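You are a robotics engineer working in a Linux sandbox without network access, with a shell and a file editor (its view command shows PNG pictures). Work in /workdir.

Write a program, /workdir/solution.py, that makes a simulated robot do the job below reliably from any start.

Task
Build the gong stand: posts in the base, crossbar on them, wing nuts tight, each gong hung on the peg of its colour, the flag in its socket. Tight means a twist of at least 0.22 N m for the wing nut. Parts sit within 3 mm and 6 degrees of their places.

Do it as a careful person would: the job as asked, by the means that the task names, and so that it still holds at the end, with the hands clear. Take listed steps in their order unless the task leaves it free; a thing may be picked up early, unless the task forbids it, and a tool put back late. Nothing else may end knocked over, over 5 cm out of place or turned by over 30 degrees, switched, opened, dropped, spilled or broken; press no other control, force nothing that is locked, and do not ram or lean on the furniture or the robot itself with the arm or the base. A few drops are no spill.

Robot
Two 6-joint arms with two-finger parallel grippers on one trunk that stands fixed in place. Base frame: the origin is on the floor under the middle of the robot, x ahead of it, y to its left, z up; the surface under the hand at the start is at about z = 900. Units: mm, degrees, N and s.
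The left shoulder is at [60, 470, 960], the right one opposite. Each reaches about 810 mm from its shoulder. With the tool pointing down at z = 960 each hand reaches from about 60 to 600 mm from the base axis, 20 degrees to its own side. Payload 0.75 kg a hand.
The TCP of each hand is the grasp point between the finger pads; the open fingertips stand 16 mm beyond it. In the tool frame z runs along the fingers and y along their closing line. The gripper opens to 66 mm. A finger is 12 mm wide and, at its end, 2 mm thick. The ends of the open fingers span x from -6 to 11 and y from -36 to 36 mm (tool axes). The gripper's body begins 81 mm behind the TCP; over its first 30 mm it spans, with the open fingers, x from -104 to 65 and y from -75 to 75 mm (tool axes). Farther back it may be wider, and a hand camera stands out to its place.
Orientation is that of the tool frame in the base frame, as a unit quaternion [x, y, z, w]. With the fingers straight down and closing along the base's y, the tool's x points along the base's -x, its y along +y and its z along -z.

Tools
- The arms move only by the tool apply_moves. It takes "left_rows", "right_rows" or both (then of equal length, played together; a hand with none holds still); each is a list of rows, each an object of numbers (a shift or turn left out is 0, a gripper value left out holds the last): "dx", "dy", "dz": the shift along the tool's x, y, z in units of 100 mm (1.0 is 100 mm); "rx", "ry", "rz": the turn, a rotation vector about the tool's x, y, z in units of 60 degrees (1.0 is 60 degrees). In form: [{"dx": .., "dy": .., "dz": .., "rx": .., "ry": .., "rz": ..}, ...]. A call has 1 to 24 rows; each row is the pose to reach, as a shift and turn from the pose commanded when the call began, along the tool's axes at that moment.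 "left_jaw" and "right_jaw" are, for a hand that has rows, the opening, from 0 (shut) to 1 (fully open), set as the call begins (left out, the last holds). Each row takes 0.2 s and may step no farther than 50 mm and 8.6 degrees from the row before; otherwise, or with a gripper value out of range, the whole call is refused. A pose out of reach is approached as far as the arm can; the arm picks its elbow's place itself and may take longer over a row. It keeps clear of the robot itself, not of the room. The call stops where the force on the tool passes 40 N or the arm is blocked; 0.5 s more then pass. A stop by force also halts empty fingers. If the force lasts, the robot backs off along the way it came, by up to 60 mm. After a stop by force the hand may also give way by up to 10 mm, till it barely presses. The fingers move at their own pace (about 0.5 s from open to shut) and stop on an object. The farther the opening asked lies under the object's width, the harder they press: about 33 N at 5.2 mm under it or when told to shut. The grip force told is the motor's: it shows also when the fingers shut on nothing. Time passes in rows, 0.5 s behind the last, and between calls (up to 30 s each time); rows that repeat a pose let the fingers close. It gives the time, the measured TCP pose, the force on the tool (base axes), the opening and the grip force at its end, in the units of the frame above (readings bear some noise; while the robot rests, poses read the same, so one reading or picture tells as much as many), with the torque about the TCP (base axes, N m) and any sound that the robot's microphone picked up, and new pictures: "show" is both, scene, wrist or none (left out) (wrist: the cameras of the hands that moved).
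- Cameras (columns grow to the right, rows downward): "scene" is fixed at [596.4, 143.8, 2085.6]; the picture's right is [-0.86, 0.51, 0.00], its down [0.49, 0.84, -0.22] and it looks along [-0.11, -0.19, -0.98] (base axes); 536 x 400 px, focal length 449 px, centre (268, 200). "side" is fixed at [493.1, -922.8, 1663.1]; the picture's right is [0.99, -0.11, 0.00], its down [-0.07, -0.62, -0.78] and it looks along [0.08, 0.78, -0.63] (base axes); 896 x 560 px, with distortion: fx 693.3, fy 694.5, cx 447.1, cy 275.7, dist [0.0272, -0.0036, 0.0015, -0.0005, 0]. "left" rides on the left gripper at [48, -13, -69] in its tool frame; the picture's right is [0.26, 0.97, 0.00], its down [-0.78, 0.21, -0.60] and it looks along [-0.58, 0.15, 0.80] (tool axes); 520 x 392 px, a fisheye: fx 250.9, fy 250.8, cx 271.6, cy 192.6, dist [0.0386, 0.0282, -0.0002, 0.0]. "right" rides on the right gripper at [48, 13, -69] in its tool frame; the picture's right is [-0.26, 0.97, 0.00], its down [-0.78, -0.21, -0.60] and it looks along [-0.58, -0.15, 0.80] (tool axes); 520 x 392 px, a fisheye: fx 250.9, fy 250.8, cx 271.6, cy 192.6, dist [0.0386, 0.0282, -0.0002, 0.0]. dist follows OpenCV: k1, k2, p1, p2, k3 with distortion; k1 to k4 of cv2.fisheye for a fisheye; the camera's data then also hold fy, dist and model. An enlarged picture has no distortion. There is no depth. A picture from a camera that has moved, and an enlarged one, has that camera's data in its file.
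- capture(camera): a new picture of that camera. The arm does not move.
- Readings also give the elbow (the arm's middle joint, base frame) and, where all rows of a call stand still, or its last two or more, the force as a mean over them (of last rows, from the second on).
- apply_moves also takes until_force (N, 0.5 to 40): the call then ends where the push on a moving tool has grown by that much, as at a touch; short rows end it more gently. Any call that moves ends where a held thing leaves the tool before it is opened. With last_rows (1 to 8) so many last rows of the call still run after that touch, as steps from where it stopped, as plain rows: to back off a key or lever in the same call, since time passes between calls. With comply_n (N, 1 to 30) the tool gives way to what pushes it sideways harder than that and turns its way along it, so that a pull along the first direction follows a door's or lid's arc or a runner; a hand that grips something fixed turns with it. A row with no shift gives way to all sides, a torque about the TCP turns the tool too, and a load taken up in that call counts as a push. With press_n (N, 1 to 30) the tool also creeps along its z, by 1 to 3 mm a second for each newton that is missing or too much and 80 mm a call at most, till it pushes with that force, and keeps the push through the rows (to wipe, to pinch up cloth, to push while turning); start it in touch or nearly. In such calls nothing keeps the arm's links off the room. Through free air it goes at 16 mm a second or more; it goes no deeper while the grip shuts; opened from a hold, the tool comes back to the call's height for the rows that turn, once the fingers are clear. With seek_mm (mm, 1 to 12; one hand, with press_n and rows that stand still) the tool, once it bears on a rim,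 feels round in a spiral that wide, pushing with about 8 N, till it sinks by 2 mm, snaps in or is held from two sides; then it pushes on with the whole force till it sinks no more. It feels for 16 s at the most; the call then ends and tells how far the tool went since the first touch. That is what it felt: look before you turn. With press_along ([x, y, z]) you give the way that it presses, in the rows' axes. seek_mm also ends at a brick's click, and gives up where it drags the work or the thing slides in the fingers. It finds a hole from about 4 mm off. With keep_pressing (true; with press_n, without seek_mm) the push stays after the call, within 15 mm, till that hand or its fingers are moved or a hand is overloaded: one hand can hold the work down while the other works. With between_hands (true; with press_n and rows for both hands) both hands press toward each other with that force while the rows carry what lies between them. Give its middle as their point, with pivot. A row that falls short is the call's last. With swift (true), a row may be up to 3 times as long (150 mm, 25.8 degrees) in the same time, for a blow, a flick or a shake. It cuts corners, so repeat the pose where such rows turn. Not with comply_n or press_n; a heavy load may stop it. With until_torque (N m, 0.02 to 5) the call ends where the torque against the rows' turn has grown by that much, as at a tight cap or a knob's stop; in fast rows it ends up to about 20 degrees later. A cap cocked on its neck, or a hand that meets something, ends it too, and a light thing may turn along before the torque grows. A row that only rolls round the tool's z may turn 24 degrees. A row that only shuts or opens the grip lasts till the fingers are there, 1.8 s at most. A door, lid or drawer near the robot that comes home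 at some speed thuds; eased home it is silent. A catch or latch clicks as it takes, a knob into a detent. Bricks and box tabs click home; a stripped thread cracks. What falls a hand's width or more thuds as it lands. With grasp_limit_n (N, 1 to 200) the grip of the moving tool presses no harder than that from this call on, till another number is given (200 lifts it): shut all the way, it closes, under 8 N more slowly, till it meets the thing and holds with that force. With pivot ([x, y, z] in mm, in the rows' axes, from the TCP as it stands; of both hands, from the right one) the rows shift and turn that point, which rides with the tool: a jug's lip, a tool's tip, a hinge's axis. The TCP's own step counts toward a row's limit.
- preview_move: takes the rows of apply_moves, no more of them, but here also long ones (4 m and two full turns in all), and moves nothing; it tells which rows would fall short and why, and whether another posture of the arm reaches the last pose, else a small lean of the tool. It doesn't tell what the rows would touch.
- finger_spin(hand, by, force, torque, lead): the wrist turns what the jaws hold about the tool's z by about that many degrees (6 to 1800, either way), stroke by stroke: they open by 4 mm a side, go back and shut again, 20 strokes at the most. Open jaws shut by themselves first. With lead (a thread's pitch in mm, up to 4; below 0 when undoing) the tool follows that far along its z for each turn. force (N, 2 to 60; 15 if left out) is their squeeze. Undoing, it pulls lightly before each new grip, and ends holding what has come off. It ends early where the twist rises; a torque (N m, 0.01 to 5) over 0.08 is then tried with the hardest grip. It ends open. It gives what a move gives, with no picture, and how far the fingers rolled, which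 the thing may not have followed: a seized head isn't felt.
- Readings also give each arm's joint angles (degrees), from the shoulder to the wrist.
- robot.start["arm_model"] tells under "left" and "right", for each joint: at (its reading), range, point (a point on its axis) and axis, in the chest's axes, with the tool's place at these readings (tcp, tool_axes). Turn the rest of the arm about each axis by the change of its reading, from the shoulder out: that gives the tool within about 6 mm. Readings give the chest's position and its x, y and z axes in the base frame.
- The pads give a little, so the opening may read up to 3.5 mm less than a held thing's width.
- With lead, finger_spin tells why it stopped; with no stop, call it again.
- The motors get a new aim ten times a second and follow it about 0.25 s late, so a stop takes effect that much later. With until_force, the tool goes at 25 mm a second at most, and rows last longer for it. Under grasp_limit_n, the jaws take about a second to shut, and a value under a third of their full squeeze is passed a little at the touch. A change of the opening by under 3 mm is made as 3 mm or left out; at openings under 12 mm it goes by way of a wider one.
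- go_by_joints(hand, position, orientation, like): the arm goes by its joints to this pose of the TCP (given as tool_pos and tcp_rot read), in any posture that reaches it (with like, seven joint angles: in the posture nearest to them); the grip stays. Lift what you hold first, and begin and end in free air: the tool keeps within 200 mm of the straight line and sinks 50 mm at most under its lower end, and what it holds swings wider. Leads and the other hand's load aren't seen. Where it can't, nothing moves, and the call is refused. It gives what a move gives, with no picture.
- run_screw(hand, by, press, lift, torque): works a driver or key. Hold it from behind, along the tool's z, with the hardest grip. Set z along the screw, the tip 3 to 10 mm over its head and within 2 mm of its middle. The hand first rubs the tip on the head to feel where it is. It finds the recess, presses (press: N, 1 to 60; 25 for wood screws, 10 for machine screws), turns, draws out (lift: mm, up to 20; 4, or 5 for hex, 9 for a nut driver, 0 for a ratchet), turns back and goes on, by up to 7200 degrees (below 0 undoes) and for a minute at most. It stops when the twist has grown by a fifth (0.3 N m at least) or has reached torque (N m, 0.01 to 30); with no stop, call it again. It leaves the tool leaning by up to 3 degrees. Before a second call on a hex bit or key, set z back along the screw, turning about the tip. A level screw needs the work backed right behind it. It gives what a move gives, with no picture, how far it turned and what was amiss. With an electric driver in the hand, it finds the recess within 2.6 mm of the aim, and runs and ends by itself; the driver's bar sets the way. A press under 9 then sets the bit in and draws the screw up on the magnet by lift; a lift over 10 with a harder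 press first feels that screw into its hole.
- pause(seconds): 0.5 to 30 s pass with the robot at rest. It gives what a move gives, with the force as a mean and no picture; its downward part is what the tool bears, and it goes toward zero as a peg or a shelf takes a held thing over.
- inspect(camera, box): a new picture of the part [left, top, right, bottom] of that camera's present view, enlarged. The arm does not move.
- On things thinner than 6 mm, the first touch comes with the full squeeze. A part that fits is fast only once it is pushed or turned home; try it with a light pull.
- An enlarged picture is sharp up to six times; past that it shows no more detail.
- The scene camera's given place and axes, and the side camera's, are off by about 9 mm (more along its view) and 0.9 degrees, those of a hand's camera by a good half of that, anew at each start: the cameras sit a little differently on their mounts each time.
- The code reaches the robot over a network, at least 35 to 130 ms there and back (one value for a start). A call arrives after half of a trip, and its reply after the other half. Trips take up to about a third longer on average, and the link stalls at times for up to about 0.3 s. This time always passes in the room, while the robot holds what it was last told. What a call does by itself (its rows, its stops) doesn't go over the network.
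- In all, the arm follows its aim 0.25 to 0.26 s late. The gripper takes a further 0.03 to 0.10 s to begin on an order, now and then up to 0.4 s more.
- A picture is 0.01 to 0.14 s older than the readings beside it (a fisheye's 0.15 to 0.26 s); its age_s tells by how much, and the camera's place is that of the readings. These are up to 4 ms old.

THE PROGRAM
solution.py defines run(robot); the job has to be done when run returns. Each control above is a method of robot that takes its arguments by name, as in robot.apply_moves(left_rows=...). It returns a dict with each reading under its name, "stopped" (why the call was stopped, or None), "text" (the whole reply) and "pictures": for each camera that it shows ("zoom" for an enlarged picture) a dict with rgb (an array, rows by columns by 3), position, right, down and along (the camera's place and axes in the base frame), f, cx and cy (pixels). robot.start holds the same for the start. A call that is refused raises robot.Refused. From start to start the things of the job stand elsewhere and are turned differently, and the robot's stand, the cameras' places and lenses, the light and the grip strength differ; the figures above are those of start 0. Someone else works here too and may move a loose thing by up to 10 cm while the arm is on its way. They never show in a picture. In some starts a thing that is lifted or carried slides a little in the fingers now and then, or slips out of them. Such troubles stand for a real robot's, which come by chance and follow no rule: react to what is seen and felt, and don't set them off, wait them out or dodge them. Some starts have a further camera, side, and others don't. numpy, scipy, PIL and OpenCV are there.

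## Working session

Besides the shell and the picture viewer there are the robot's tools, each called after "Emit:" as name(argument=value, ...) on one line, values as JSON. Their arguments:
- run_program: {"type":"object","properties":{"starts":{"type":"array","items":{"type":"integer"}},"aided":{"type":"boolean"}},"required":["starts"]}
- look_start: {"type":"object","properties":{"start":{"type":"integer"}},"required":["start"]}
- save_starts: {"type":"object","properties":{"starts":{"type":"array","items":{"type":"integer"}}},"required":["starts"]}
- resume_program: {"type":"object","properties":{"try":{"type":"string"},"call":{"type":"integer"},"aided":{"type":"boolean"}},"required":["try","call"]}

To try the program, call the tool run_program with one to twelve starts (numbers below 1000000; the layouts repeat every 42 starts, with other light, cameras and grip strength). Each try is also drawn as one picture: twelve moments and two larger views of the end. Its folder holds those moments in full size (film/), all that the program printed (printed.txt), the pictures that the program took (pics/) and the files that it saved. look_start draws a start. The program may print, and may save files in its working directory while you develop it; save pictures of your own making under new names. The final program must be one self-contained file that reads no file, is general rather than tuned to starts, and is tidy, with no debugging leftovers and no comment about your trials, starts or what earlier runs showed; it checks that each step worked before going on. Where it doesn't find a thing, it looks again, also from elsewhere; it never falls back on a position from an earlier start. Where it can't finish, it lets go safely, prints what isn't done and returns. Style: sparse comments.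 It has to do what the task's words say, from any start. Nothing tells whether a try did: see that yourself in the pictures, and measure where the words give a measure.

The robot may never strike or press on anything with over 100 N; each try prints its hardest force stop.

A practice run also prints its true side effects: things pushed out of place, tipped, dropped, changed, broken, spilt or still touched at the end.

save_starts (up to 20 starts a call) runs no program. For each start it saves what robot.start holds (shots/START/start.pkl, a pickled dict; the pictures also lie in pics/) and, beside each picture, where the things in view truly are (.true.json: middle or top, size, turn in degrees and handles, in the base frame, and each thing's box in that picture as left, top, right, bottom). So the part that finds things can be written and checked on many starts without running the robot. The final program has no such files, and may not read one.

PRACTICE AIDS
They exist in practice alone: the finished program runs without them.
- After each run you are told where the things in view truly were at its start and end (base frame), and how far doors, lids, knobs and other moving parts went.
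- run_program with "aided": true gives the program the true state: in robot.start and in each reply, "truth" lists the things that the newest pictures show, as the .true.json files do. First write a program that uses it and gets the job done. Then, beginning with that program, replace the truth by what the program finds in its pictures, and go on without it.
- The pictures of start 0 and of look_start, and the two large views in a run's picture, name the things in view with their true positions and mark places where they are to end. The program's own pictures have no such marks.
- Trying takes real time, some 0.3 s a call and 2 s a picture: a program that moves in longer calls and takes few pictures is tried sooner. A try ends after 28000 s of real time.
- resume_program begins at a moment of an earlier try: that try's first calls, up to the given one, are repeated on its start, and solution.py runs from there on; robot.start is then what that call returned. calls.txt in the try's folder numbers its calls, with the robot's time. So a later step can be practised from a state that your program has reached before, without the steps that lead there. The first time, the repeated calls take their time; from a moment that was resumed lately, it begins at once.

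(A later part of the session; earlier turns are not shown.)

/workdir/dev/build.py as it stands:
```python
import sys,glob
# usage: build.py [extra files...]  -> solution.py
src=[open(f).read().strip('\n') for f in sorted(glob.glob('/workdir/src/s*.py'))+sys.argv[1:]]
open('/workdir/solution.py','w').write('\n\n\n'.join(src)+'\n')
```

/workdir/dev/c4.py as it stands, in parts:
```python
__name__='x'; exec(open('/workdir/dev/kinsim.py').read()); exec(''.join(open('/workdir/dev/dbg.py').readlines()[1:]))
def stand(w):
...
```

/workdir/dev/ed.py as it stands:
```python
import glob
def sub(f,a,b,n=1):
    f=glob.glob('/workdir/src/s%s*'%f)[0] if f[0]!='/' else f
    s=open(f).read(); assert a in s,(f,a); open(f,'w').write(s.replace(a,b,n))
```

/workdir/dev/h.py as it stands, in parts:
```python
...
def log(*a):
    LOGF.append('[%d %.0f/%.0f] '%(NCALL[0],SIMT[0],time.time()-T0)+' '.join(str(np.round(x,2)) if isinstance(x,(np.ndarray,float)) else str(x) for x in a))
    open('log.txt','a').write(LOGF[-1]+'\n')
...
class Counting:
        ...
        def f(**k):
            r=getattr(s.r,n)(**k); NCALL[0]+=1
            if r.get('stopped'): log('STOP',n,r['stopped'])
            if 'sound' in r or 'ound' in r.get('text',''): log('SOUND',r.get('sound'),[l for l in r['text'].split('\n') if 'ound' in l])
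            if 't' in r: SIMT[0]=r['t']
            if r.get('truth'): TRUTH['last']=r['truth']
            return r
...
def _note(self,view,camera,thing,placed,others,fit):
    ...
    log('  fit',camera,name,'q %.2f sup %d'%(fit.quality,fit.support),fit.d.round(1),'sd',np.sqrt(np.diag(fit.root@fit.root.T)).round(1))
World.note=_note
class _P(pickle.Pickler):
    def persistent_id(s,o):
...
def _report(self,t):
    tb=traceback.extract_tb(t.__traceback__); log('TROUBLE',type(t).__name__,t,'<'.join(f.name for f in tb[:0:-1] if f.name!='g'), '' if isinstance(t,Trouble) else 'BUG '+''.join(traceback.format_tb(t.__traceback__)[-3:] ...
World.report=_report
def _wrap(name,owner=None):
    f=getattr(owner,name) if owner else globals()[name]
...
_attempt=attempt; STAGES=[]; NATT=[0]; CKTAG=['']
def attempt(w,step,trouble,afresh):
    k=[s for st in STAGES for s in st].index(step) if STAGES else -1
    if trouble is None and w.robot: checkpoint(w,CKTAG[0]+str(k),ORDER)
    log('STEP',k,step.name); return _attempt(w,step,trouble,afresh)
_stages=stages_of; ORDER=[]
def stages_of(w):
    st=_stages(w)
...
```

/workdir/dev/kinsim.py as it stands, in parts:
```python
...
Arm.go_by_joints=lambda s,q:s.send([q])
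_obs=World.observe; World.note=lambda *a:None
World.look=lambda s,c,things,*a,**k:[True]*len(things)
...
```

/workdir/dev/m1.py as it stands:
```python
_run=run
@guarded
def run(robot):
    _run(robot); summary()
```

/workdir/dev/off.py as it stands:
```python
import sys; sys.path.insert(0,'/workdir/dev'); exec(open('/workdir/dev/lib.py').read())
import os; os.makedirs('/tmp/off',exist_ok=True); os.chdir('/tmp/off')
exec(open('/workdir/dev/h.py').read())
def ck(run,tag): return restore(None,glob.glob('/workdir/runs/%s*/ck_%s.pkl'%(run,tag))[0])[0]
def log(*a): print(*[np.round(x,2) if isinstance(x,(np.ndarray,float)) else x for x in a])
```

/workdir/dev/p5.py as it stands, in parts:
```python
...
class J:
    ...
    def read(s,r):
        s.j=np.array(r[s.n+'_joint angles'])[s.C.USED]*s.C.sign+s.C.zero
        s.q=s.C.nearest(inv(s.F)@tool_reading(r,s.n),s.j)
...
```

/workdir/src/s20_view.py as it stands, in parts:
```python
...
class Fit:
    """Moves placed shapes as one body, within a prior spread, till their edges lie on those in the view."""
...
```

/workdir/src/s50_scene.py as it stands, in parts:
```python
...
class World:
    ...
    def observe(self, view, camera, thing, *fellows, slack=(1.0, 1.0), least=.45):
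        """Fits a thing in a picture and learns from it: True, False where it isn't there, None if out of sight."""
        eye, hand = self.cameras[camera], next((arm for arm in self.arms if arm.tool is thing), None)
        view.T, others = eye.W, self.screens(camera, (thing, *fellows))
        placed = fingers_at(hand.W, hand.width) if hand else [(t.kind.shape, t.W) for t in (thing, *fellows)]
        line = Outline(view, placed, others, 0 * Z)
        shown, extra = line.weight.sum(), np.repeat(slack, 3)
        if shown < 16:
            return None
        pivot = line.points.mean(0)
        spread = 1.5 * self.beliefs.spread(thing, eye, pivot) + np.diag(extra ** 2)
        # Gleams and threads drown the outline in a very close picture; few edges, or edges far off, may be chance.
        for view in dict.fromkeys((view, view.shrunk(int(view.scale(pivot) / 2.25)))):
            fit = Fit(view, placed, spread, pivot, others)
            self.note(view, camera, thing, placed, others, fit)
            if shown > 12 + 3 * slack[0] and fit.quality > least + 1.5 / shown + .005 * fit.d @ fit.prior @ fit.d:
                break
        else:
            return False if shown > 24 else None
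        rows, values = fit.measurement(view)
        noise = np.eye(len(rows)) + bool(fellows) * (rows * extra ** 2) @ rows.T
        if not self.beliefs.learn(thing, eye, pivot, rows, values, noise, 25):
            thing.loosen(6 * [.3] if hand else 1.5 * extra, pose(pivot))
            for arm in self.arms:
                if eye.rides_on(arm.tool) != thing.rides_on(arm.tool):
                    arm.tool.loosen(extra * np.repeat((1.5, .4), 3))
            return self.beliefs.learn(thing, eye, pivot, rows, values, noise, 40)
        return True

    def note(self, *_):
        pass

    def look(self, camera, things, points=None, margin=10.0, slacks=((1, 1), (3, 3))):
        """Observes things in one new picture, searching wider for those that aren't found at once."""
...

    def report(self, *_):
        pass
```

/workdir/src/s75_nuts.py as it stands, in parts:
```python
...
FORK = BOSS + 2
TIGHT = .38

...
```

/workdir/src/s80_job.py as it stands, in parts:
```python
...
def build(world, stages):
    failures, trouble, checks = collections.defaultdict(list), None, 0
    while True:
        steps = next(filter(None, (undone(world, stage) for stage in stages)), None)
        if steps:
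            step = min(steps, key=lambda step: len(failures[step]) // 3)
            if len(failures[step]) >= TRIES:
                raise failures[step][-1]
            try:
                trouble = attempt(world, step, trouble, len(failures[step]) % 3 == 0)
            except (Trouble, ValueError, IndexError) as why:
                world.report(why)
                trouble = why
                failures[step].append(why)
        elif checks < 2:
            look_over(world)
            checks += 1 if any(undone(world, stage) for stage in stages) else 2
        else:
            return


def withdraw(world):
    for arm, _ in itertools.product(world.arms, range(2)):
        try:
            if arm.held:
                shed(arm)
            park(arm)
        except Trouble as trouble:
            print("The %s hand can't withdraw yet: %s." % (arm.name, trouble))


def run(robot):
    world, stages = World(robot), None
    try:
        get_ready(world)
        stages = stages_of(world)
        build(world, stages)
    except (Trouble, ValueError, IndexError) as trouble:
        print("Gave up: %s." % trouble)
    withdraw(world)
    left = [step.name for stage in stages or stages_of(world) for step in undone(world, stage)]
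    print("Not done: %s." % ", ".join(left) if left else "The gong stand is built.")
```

```bash
cd /workdir; grep -l -E "BUG|Traceback" runs/03*_start*/log.txt | head; cd dev; python3 - <<'E'
from ed import sub
sub('50','''            self.note(view, camera, thing, placed, others, fit)
''','')
sub('50','''    def note(self, *_):
        pass

''','')
sub('50','''

    def report(self, *_):
        pass''','')
sub('80','''            except (Trouble, ValueError, IndexError) as why:
                world.report(why)
''','''            except Exception as why:
''')
sub('80','''    except (Trouble, ValueError, IndexError) as trouble:
        print("Gave up''','''    except Exception as trouble:
        print("Gave up''')
sub('80','''        except Trouble as trouble:
            print("The %s hand''','''        except Exception as trouble:
            print("The %s hand''')
sub('75','TIGHT = .38','TIGHT = .415')
s=open('h.py').read()
s=s.replace('''World.note=_note
''','''_fit_init=Fit.__init__
def _fit_init2(s,*a,**k):
    _fit_init(s,*a,**k); f=sys._getframe(1)
    if f.f_code.co_name=='observe' and NOTE[0]: L=f.f_locals; _note(L['self'],L['view'],L['camera'],L['thing'],L['placed'],L['others'],s)
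Fit.__init__=_fit_init2; NOTE=[True]
''')
s=s.replace("World.report=_report\n","")
s=s.replace("    log('STEP',k,step.name); return _attempt(w,step,trouble,afresh)","""    log('STEP',k,step.name)
    try: return _attempt(w,step,trouble,afresh)
    except Exception as t: _report(w,t); raise""")
open('h.py','w').write(s)
s=open('kinsim.py').read()
s=s.replace("World.note=lambda *a:None","NOTE[0]=False")
open('kinsim.py','w').write(s)
E
head -14 kinsim.py | cut -c1-220; cat /workdir/src/s60_handle.py
```

```text
# kinematic stand-in for the robot: tests planning and routing only
exec(open('/workdir/dev/off.py').read())
import numpy as np
EXPECT={}; STROKES=collections.Counter(); ROWS=[0]; NR=np.random.default_rng(1)
def _send(self,aims,jaw=None,**how):
    ROWS[0]+=len(aims)+2.5
    if jaw is not None: self.width=max(jaw,EXPECT.pop('w',0)) if jaw==0 else jaw
    self.aim=aims[-1]; self.joints.read=self.aim+(NR.normal(size=6)*.05 if jaw is None else 0); self.joints.nudge(0); self.wrench=np.zeros(6)
Arm.send=_send
Arm.lag=lambda s,q,w:np.zeros(6)
Arm.go_by_joints=lambda s,q:s.send([q])
_obs=World.observe; NOTE[0]=False
World.look=lambda s,c,things,*a,**k:[True]*len(things)
World.picture=lambda *a,**k:None
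# ---------------------------------------------------------------- looking, picking and passing

Hold = collections.namedtuple("Hold", "cost arm grip q W play", defaults=(PLAY,))


def joint_cost(a, b):
    return np.abs(a - b) @ (1, 1, 1, .5, .5, .3) / 100


def park(arm, ask_way=True):
    q, other = np.array([25.0 * arm.side, -14, 96, 0, 95, 0]), arm.world.other(arm)
    try:
        if np.abs(arm.q - q).max() > 4:
            arm.travel(q)
    except NoWay:
        if other.held or not ask_way:
            raise
        park(other, False)
        arm.travel(q)


def go(arm, q):
    """Travels there; the other arm makes room if it has to."""
    other = arm.world.other(arm)
    if not other.held and arm.gaps(q, other.boxes(), arm.width, arm.load())[0] < 14:
        park(other)
    try:
        arm.travel(q)
    except NoWay:
        if other.held:
            raise
        park(other)
        arm.travel(q)


def vantage(arm, points, distances, cost_of, keep_off=(), count=4000):
    """A posture from which the arm's camera sees the points; cost_of rates ways from them to the camera and joints."""
    world, point = arm.world, points.mean(0)
    ways = unit(RNG.normal(size=(count, 3)) + unit(arm.stand[:3, 3] + 400 * Z - point))
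    sight = unit(np.array([-.2, .06 * arm.side, 1]) + RNG.normal(size=(count, 3)) * .08)
    spin = RNG.normal(size=(count, 3))
    bases = [np.stack([z, unit(np.cross(z, y)), unit(np.cross(z, np.cross(z, y)))], -1)
             for z, y in ((-ways, spin), (sight, Y))]
    W = np.tile(np.eye(4), (count, 1, 1))
    W[:, :3, :3] = bases[0] @ bases[1].swapaxes(1, 2)
    eyes = point + ways * RNG.uniform(*distances, (count, 1))
    W[:, :3, 3] = eyes - W[:, :3, :3] @ arm.camera.T[:3, 3]
    both, margin = arm.solve(W)
    k, branch = np.nonzero((margin > 3) & (W[:, 0, 3, None] > 190))
    q = both[k, branch]
    cost = cost_of(ways[k], q) + joint_cost(q, arm.q)
    boxes, screens = sum(world.obstacles(arm), list(keep_off)), world.screens(arm.name)
    screens = [(shape, T) for shape, T in screens if norm(T[:3, 3] - arm.W[:3, 3]) > 40]
    order = np.argsort(cost)[:300]
    best, least = None, np.inf
    for i in order[arm.gaps(q[order], boxes, arm.width, arm.load()) > 14][:25]:
        hidden = np.any([shape.hides(at(inv(T), eyes[k[i]]), at(inv(T), points), -1) for shape, T in screens], 0)
        if cost[i] + 10 * hidden.mean() < least:
            best, least = q[i], cost[i] + 10 * hidden.mean()
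    if best is None:
        raise NoWay("no place for the %s camera" % arm.name)
    return best


def calibrate(arm, marks):
    """Learns how the camera sits and how the joints' zeros are off; tells whether the pictures then agree."""
    world, shots = arm.world, []
    still = world.base, world.bar, world.gong_holder, world.post_holder
    for mark in marks:
        def cost_of(ways, q):
            fresh = [np.linalg.norm((q - seen) * (1, 1, 1, 1, 1, .4), axis=1) for seen, _, _ in shots]
            return 30 * np.maximum(.6 - ways[:, 2], 0) - np.min(fresh + [np.full(len(q), 100)], 0) / 20

        go(arm, vantage(arm, mark[None], (200, 300) if shots else (260, 340), cost_of))
        view = world.picture(arm.name)
        shots.append((arm.q, arm.reply, view))
        world.observe(view, arm.name, *still, slack=(3, 1), least=.37)
        for thing in still:
            world.observe(view, arm.name, thing, least=.55)
    # Only the fingers stay dark through all the pictures.
    fingers, brightest = copy.copy(view), np.max([view.image for _, _, view in shots], 0)
    fingers.maps, fingers.image = {}, np.maximum(brightest, .5 * np.median(brightest))
    fingers.rgb = fingers.image.astype(np.uint8)
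    if not world.observe(fingers, arm.name, arm.tool, slack=(3, .1), least=.7):
        return False
    agreeing = 0
    for _, reply, view in shots:
        arm.take_readings(reply)
        verdicts = [world.observe(view, arm.name, thing, least=.55) for thing in still]
        agreeing += verdicts.count(True) >= max(1, verdicts.count(False))
        view.maps.clear()
    return agreeing >= len(shots) - 1


def reaches(arm, tools, way, back=40):
    """The arm's joints at tool poses, backed off from them and moved along the way; and how awkward that is."""
    moved = tools.copy()
    moved[..., :3, 3] += way
    both, margin = arm.solve(np.stack([tools, backed(tools, back), moved], -3))
    margin, both = np.minimum(margin.min(-2), 40 - np.ptp(both, axis=-3).max(-1)), both.swapaxes(-2, -3)
    cost = 12 / (1 + np.abs(margin) / 4) + joint_cost(both[..., 0, :], arm.q) / 2
    return both, np.where(margin > 0, cost, np.inf)


def holds(arm, poses, way, grips, boxes, play, suits=lambda W: 0):
    """The grips with which an arm can have a thing at one of the poses, move it along the way, and come or go empty."""
    if not grips:
        return []
    tools = np.array(poses) @ np.array([grip.T for grip in grips])[:, None]
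    both, costs = reaches(arm, tools, way)
    both = both.reshape(len(grips), -1, 3, 6)
    blind = 8 * np.maximum(-tools[..., :3, 0] @ unit(way), 0)
    costs = (costs + (blind + [suits(W) for W in poses])[..., None]).reshape(len(grips), -1)
    widths, found = np.array([grip.width for grip in grips]), {}
    for rank, choice in enumerate(costs.argsort(1).T[:16]):
        wanted = np.isfinite(costs[np.arange(len(grips)), choice]) & [rank < 3 or k not in found for k in range(len(grips))]
        for width in set(widths[wanted]):
            i = np.flatnonzero(wanted & (widths == width))
            gap = np.full(len(i), np.inf)
            for mix, room in (((1, 0, 0), play), ((.7, .3, 0), play), ((0, 1, 0), play), ((0, 0, 1), 0)):
                free = gap > .5
                gap[free] = np.minimum(gap[free], arm.gaps(mix @ both[i[free], choice[i[free]]], boxes, width + room))
            for k, g in zip(i[gap > .5], gap[gap > .5]):
                hold = Hold(costs[k, choice[k]] + 14 / (1 + g) + grips[k].cost, arm, grips[k], both[k, choice[k], 0],
                            poses[choice[k] // 2], play)
                found[k] = min(hold, found.get(k, hold), key=COST)
    return sorted(found.values(), key=COST)


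def can_share(first, second, room):
    """Whether two hands can hold a thing at once, the second coming in and the first going off."""
    return first.T[:3, 2] @ second.T[:3, 2] < .3 and all(
        hand_cloud(round(a.width + PLAY)).gaps([backed(a.T, d) for d in (0, 20, 45)],
                                               placed_boxes(hand_boxes(b.width), b.T)).min() > room
        for a, b in ((first, second), (second, first)))


def meeting(thing, giver, given, taker, taken, boxes, count=600):
    """Joints of both arms for passing a thing low over the bench, or None."""
    world = giver.world
    across = unit(given.T[:3, 2] - taken.T[:3, 2])
    R = (Rotation.from_rotvec(RNG.normal(size=(count, 3)) * .45).as_matrix() @ frame(-giver.side * Y, X)
         @ turns(2, RNG.uniform(0, 360, count)) @ frame(across, RNG.normal(size=3)).T)
    spot = world.base.centre + RNG.uniform((-170, -130, 60), (10, 130, 290), (count, 3))
    W = np.tile(np.eye(4), (count, 1, 1))
    W[:, :3, :3], W[:, :3, 3] = R, spot - R @ thing.kind.centre
    cost, joints = (spot[:, 2] - world.table) / 60 + np.maximum(80 - world.inland(spot), 0) / 15, []
    for arm, grip in ((giver, given), (taker, taken)):
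        both, costs = reaches(arm, W @ grip.T, 5 * Z, 60)
        cost = cost + costs.min(1)
        joints.append(both[np.arange(count), costs.argmin(1)])
    for order in np.array_split(np.argsort(cost)[:np.isfinite(cost).sum()], 6):
        order = order[thing.kind.cloud.gaps(W[order], boxes) > 14]
        for arm, grip, q in ((giver, given, joints[0]), (taker, taken, joints[1])):
            for k in (0, 1):
                order = order[arm.gaps(q[order, k], boxes, grip.width + PLAY) > 12]
        if len(order):
            return joints[0][order[0], 0], joints[1][order[0], 0]
    return None


def free_spots(world, thing, boxes, count=2500):
    """Poses in which a thing could lie on the bench, and how cramped it is there."""
    spots = RNG.uniform((230, -330, world.table + 2), (world.base.centre[0] + 60, 330, world.table + 2), (count, 3))
    poses = np.tile(np.eye(4), (count, 1, 1))
    poses[:, :3, :3], poses[:, :3, 3] = turns(2, RNG.uniform(0, 360, count)), spots
    rests = [T for T in thing.kind.rests if abs(T[2, 2] - thing.kind.rests[0][2, 2]) < .1]
    poses = poses @ max(rests, key=lambda T: T[2, :3] @ thing.W[2, :3])
    room = np.min([box_distance(at(inv(T), spots), half) for T, half in boxes[1:]] + [world.inland(spots) - 15], 0)
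    good = np.flatnonzero(room > 12)
    good = good[thing.kind.cloud.gaps(poses[good], boxes[1:]) > 8]
    return poses[good], np.maximum(60 - room[good], 0) / 3


def relay(world, thing, starts, ends, boxes):
    """A first hold, and one to lay the thing down so that it can be taken up in a grip that ends the job."""
    poses, cramped = free_spots(world, thing, boxes)
    groups, total = [], cramped
    for group in (starts, ends):
        group = [h for h in group if len(poses) and
                 hand_cloud(round(h.grip.width + PLAY)).gaps(poses[0] @ h.grip.T, boxes[:1])[0] > 2][:24]
        if not group:
            return None
        total = total + np.min([h.cost + reaches(h.arm, poses @ h.grip.T, 30 * Z)[1].min(1) for h in group], 0)
        groups.append(group)
    options = []
    for k in np.argsort(total)[:min(40, np.isfinite(total).sum())]:
        downs, ups = ([(h.cost + there.cost, h, there) for arm in world.arms for there in
                       holds(arm, [poses[k]], 30 * Z, [h.grip for h in group if h.arm is arm], boxes, PLAY)
                       for h in group if h.arm is arm and h.grip is there.grip] for group in groups)
        options += [(cost + min(map(COST, ups)) + cramped[k], a, b) for cost, a, b in downs if ups]
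        if len(options) > 8:
            break
    return min(options, key=COST)[1:] if options else None


def plan(world, thing, goals, way, lift, suits, play):
    """The hold of a thing where it is now, and the next: at a goal, in the other hand or on a free spot."""
    boxes, kind = world.fixed_boxes([thing]), thing.kind
    holder = next((arm for arm in world.arms if arm.held is thing), None)
    if holder:
        starts = [Hold(0.0, holder, Grip(inv(thing.W) @ holder.W, holder.grip.width), holder.q, thing.W)]
    else:
        starts = sorted((h for arm in world.arms for h in holds(arm, [thing.W], lift, kind.grips, boxes, play)), key=COST)
    ends = sorted((h for arm in world.arms for h in
                   holds(arm, goals, way, kind.grips + [h.grip for h in starts if arm is holder], boxes, 6, suits)), key=COST)
    chains = [(a.cost + b.cost - a.grip.cost, a, b) for a in starts for b in ends if a.arm is b.arm and a.grip is b.grip]
    passable, room = kind.size > 50, 3.5 + 2 * thing.fumbled
    first_room = room - 1.5 * bool(holder)
    chains += [(a.cost + b.cost + 25, a, b) for a in starts for b in ends
               if passable and a.arm is not b.arm and a.grip.T[:3, 2] @ b.grip.T[:3, 2] < .3]
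    for _, a, b in sorted(chains, key=COST)[:1500]:
        if a.arm is b.arm or can_share(a.grip, b.grip, first_room) and meeting(thing, a.arm, a.grip, b.arm, b.grip, boxes):
            return a, b
    for a, b in sorted(itertools.product(starts[:8], ends[:8]), key=lambda pair: pair[0].cost + pair[1].cost):
        helper = world.other(a.arm)
        for grip in kind.grips if a.arm is b.arm and passable else ():
            if (grip.cost < 10 and can_share(a.grip, grip, first_room) and can_share(grip, b.grip, room)
                    and meeting(thing, a.arm, a.grip, helper, grip, boxes)
                    and meeting(thing, helper, grip, b.arm, b.grip, boxes)):
                return a, Hold(0.0, helper, grip, None, None)
    return relay(world, thing, starts, ends, boxes)


def close_on(arm, thing, grip):
    """Comes the last way in, shuts the fingers and checks that the thing is between them."""
    world = arm.world
    arm.line(backed(thing.W @ grip.T, 22))
    arm.settle(backed(thing.W @ grip.T, 22), 1.5)
    if world.look(arm.name, [thing])[0] is False:
        arm.line(backed(arm.W, 30))
        raise Lost(thing)
    W = thing.W @ grip.T
    arm.line(W, 6)
    arm.settle(W, .9, tries=4)
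    if grip.skims and hand_cloud(round(arm.width)).gaps(W, world.fixed_boxes([thing]))[0] < 2.5:
        arm.line(shifted(W, -1.5 * Z), touching=True)
    opening = arm.width
    arm.set_jaw(0)
    if not -grip.yields < arm.width - grip.width < 2.5:
        arm.set_jaw(opening)
        arm.line(backed(arm.W, 40))
        raise Lost(thing)
    arm.grip = grip._replace(width=arm.width)


def reach_for(hold, thing):
    arm, grip = hold.arm, hold.grip
    arm.set_jaw(grip.width + hold.play)
    go(arm, arm.nearest(backed(thing.W @ grip.T, 40), hold.q))
    if not any(arm.world.look(arm.name, [thing], slacks=[(2, 3)])):
        raise Lost(thing)
    close_on(arm, thing, grip)


def take_over(arm, thing):
    """From now on the thing rides in this hand, centred between its pads."""
    pinch = arm.W @ pose((4.5, 0, 10))
    thing.attach(arm.tool)
    thing.loosen((.4, 1, .4, 2, 1.5, 2), pinch)
    rest = arm.W @ inv(arm.grip.T)
    arm.world.beliefs.tell(Marker(thing, inv(rest) @ pinch), arm.tool, pinch, (9, .3, 9, 2.5, 30, 2.5))
    arm.held, thing.mounted = thing, False


def pick(hold, thing, lift):
    arm, support = hold.arm, thing.parent
    reach_for(hold, thing)
    take_over(arm, thing)
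    arm.line(shifted(arm.W, lift), 6, touching=True)
    if support:
        support.loosen((1, 1, 0, 0, 0, .7))
    check_held(arm)


def check_held(arm):
    """Measures anew how the thing sits in the fingers, as it may have slid."""
    world, thing = arm.world, arm.held
    for slide in (1.5, 4, 8):
        thing.loosen(slide * np.array([1, .05, 1, .3, 2, .3]), arm.W @ pose((4.5, 0, 10)))
        if world.look(arm.name, [thing], slacks=[(1, 1)])[0] is not False:
            return
    if not world.look("scene", [thing])[0]:
        raise Slipped(arm)


def let_go(arm, clear=45):
    thing, arm.held = arm.held, None
    if thing.parent is arm.tool:
        thing.attach(None)
    arm.set_jaw(arm.width + 10)
    with contextlib.suppress(NoWay):
        arm.line(backed(arm.W, clear))


def put_down(hold):
    arm = hold.arm
    thing, world = arm.held, arm.world
    go(arm, arm.nearest(shifted(hold.W, 30 * Z) @ inv(thing.W) @ arm.W, hold.q))
    check_held(arm)
    W = hold.W @ inv(thing.W) @ arm.W
    arm.line(W, 6)
    arm.settle(W, 1.2, tries=3)
    let_go(arm)
    thing.loosen((2, 2, 2, 4, 4, 4), pose(thing.centre))
    world.lay(thing)
    if not world.look(arm.name, [thing])[0]:
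        raise Lost(thing)


def shed(arm):
    """Empties a hand whose hold can't be trusted; a thing that is still in it and not in its seat goes to a free spot."""
    world, thing = arm.world, arm.held
    if arm.width > 2 and not (thing.place and thing.in_place()):
        arm.grip = arm.grip._replace(width=arm.width)
        boxes, inside = world.fixed_boxes(), inv(arm.W) @ thing.W
        spots, cramped = free_spots(world, thing, boxes)
        for spot in spots[np.argsort(cramped + np.linalg.norm(spots[:, :3, 3] - arm.W[:3, 3], axis=1) / 30)[:60]]:
            W = pose(spot[:3, 3], frame(unit(spot[:3, 3] - arm.stand[:3, 3]) - 2 * Z, arm.W[:3, 1]))
            W[2, 3] += world.table + 6 - min(at(W @ inside, thing.kind.points)[:, 2].min(), W[2, 3] - 25)
            found = holds(arm, [W @ inside], 30 * Z, [arm.grip._replace(T=inv(inside))], boxes, PLAY)
            if found:
                go(arm, arm.nearest(shifted(W, 30 * Z), found[0].q))
                arm.line(W, 6)
                break
    thing.found = False
    let_go(arm, 30)


def pass_to(taker, grip, thing):
    world = taker.world
    giver = world.other(taker)
    given = giver.grip._replace(T=inv(thing.W) @ giver.W)
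    joints = meeting(thing, giver, given, taker, grip, world.fixed_boxes(), 3000)
    if not joints:
        raise Trouble("no room to pass the %s" % thing.name)
    if taker.gaps(taker.q, giver.boxes(joints[0]), taker.width)[0] < 14:
        park(taker)
    go(giver, joints[0])
    check_held(giver)
    taker.set_jaw(grip.width + PLAY)
    taker.travel(taker.nearest(backed(thing.W @ grip.T, 60), joints[1]))
    world.look(taker.name, [thing], slacks=[(2, 2), (4, 4)])
    try:
        close_on(taker, thing, grip)
    except Lost:
        thing.fumbled += 1
        raise Trouble("the %s hand missed the %s" % (taker.name, thing.name))
    take_over(taker, thing)
    let_go(giver, 55)
    check_held(taker)


def pushes(world, thing, boxes):
    """Shifts along the bench that are free for a thing, and how cramped it would lie after them."""
    shifts = np.array([length * rot(Z, a) @ X for a in range(0, 360, 15) for length in (30, 50, 75)])
    sweep = np.array([[shifted(thing.W, share * shift + 2 * Z) for share in (.25, .5, .75, 1)] for shift in shifts])
    need = min(thing.kind.cloud.gaps(shifted(thing.W, 2 * Z), boxes)[0] - .7, 1)
    ends = thing.centre + shifts
    free = (thing.kind.cloud.gaps(sweep, boxes).reshape(-1, 4).min(1) > need) & (
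        world.inland(ends) > min(world.inland(thing.centre) + 5, 25))
    room = np.minimum(np.min([box_distance(at(inv(T), ends + up * Z), half) for T, half in boxes for up in (50, 110)], 0), 120)
    cost = (np.maximum(60 - world.inland(ends), 0) - room) / 3 - thing.kind.cloud.gaps(sweep[:, -1], boxes)
    return shifts[free], cost[free]


def rake(world, thing, count=20000):
    """Draws a thing that no grip reaches into the open: the fingertips push it from behind, or bear on it if flat."""
    boxes, points = world.fixed_boxes([thing]), at(thing.W, thing.kind.points)
    shifts, cramped = pushes(world, thing, boxes[1:])
    floor, height, options = points[:, 2].min(), np.ptp(points[:, 2]), []
    for arm, width, on_top in itertools.product(world.arms, (0, 14), {False, height < 12}) if len(shifts) else ():
        k = RNG.integers(len(shifts), size=count)
        ahead, W = unit(shifts[k]), np.tile(np.eye(4), (count, 1, 1))
        lean, towards, roll = RNG.uniform((0, 0, 0), (55, 360, 360), (count, 3)).T
        W[:, :3, :3] = turns(2, towards) @ turns(1, 180 - lean) @ turns(2, roll)
        tips = box_points((-.3, 9.4), (-width / 2 - 2.6, width / 2 + 2.6), [16]) @ W[:, :3, :3].swapaxes(1, 2)
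        lowest = tips[np.arange(count), tips[..., 2].argmin(1)]
        if on_top:
            face = points[points[:, 2] > floor + height / 2]
            W[:, :3, 3] = .7 * face[RNG.integers(len(face), size=count)] + .3 * face.mean(0) - lowest + Z
        else:
            W[:, :3, 3] = thing.centre - ahead * RNG.uniform(6, thing.kind.size / 2 + 10, (count, 1)) - tips.mean(1)
            W[:, 2, 3] = floor + np.clip(height / 3 - 1, .3, 4) - lowest[:, 2]
        cost = cramped[k] + 6 * on_top + lean / 10 + np.ptp(tips[..., 2], axis=1) + 5 * (not width)
        cost += 6 * np.abs((W[:, :3, 1] * ahead).sum(1))
        both, costs = reaches(arm, W, shifts[k])
        cost, q = cost + costs.min(1), both[np.arange(count), costs.argmin(1)]
        for order in np.array_split(np.argsort(cost)[:np.isfinite(cost).sum()], 12):
            if not on_top:
                gap = hand_cloud(width).gaps(W[order], thing.boxes)
                order = order[(gap > 2) & (gap < 7)]
                order = order[arm.gaps(q[order, 1], thing.boxes, width) > 2]
            for mix in ((1, 0, 0), (0, 0, 1), (.5, 0, .5), (0, 1, 0)):
                order = order[arm.gaps(mix @ q[order], boxes, width) > .5]
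            if len(order):
                i = order[0]
                options.append((cost[i], arm, width, q[i, 0], inv(thing.W) @ W[i], shifts[k[i]], on_top))
                break
    if not options:
        raise Trouble("no hand gets at the %s" % thing.name)
    _, arm, width, q, T, shift, on_top = min(options, key=COST)
    arm.set_jaw(width)
    go(arm, arm.nearest(backed(thing.W @ T, 40), q))
    arm.line(backed(thing.W @ T, 22))
    world.look(arm.name, [thing])
    W = thing.W @ T
    arm.line(W, 6)
    arm.settle(W, .9, tries=4)
    W = shifted(W, -Z * (5 if on_top else 1.5 * (height < 8)))
    arm.line(W, touching=True)
    arm.line(shifted(W, shift), 6, W, touching=True)
    thing.put(shifted(thing.W, shift), 6 * [5])
    arm.line(backed(shifted(arm.W, 4 * Z - 4 * unit(shift)), 30), touching=True)


def move_out(world, thing, lift):
    """Where no plan serves, a loose thing is taken in any grip and let go on a free spot, or else raked out."""
    if thing.parent is None:
        boxes = world.fixed_boxes([thing])
        found = [h for arm in world.arms for h in holds(arm, [thing.W], lift, thing.kind.grips, boxes, PLAY / 2)]
        if found:
            pick(min(found, key=COST), thing, lift)
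        else:
            rake(world, thing)
    for arm in world.arms:
        if arm.held:
            shed(arm)


def bring(world, thing, goals, way, lift, suits=lambda W: 0):
    """Gets a thing into a hand that can put it at one of the goals; returns that hold."""
    for _ in range(7):
        pair = plan(world, thing, goals, way, lift, suits, PLAY) or plan(world, thing, goals, way, lift, suits, PLAY / 2)
        if not pair:
            if world.trim_clutter():
                continue
            move_out(world, thing, lift)
            raise Lost(thing)
        now, then = pair
        if now.arm.held is not thing:
            pick(now, thing, lift)
        elif then.arm is not now.arm:
            pass_to(then.arm, then.grip, thing)
        elif any(then.W is goal for goal in goals):
            return then
        else:
            put_down(then)
    raise Trouble("the %s can't be brought to its place" % thing.name)
```

```bash
cd /workdir/dev; export OMP_NUM_THREADS=1 OPENBLAS_NUM_THREADS=1; export PYTHONPATH=.:$PYTHONPATH; python3 build.py h.py m1.py; timeout 400 python3 kinsim.py 039_start86 2>&1 | tail -5 | cut -c1-300; python3 build.py h.py m1.py
```

```text
039_start86 0h 2h 3r 5d 6d 7h 11h | cpu 66 move 811 base 56 4
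```

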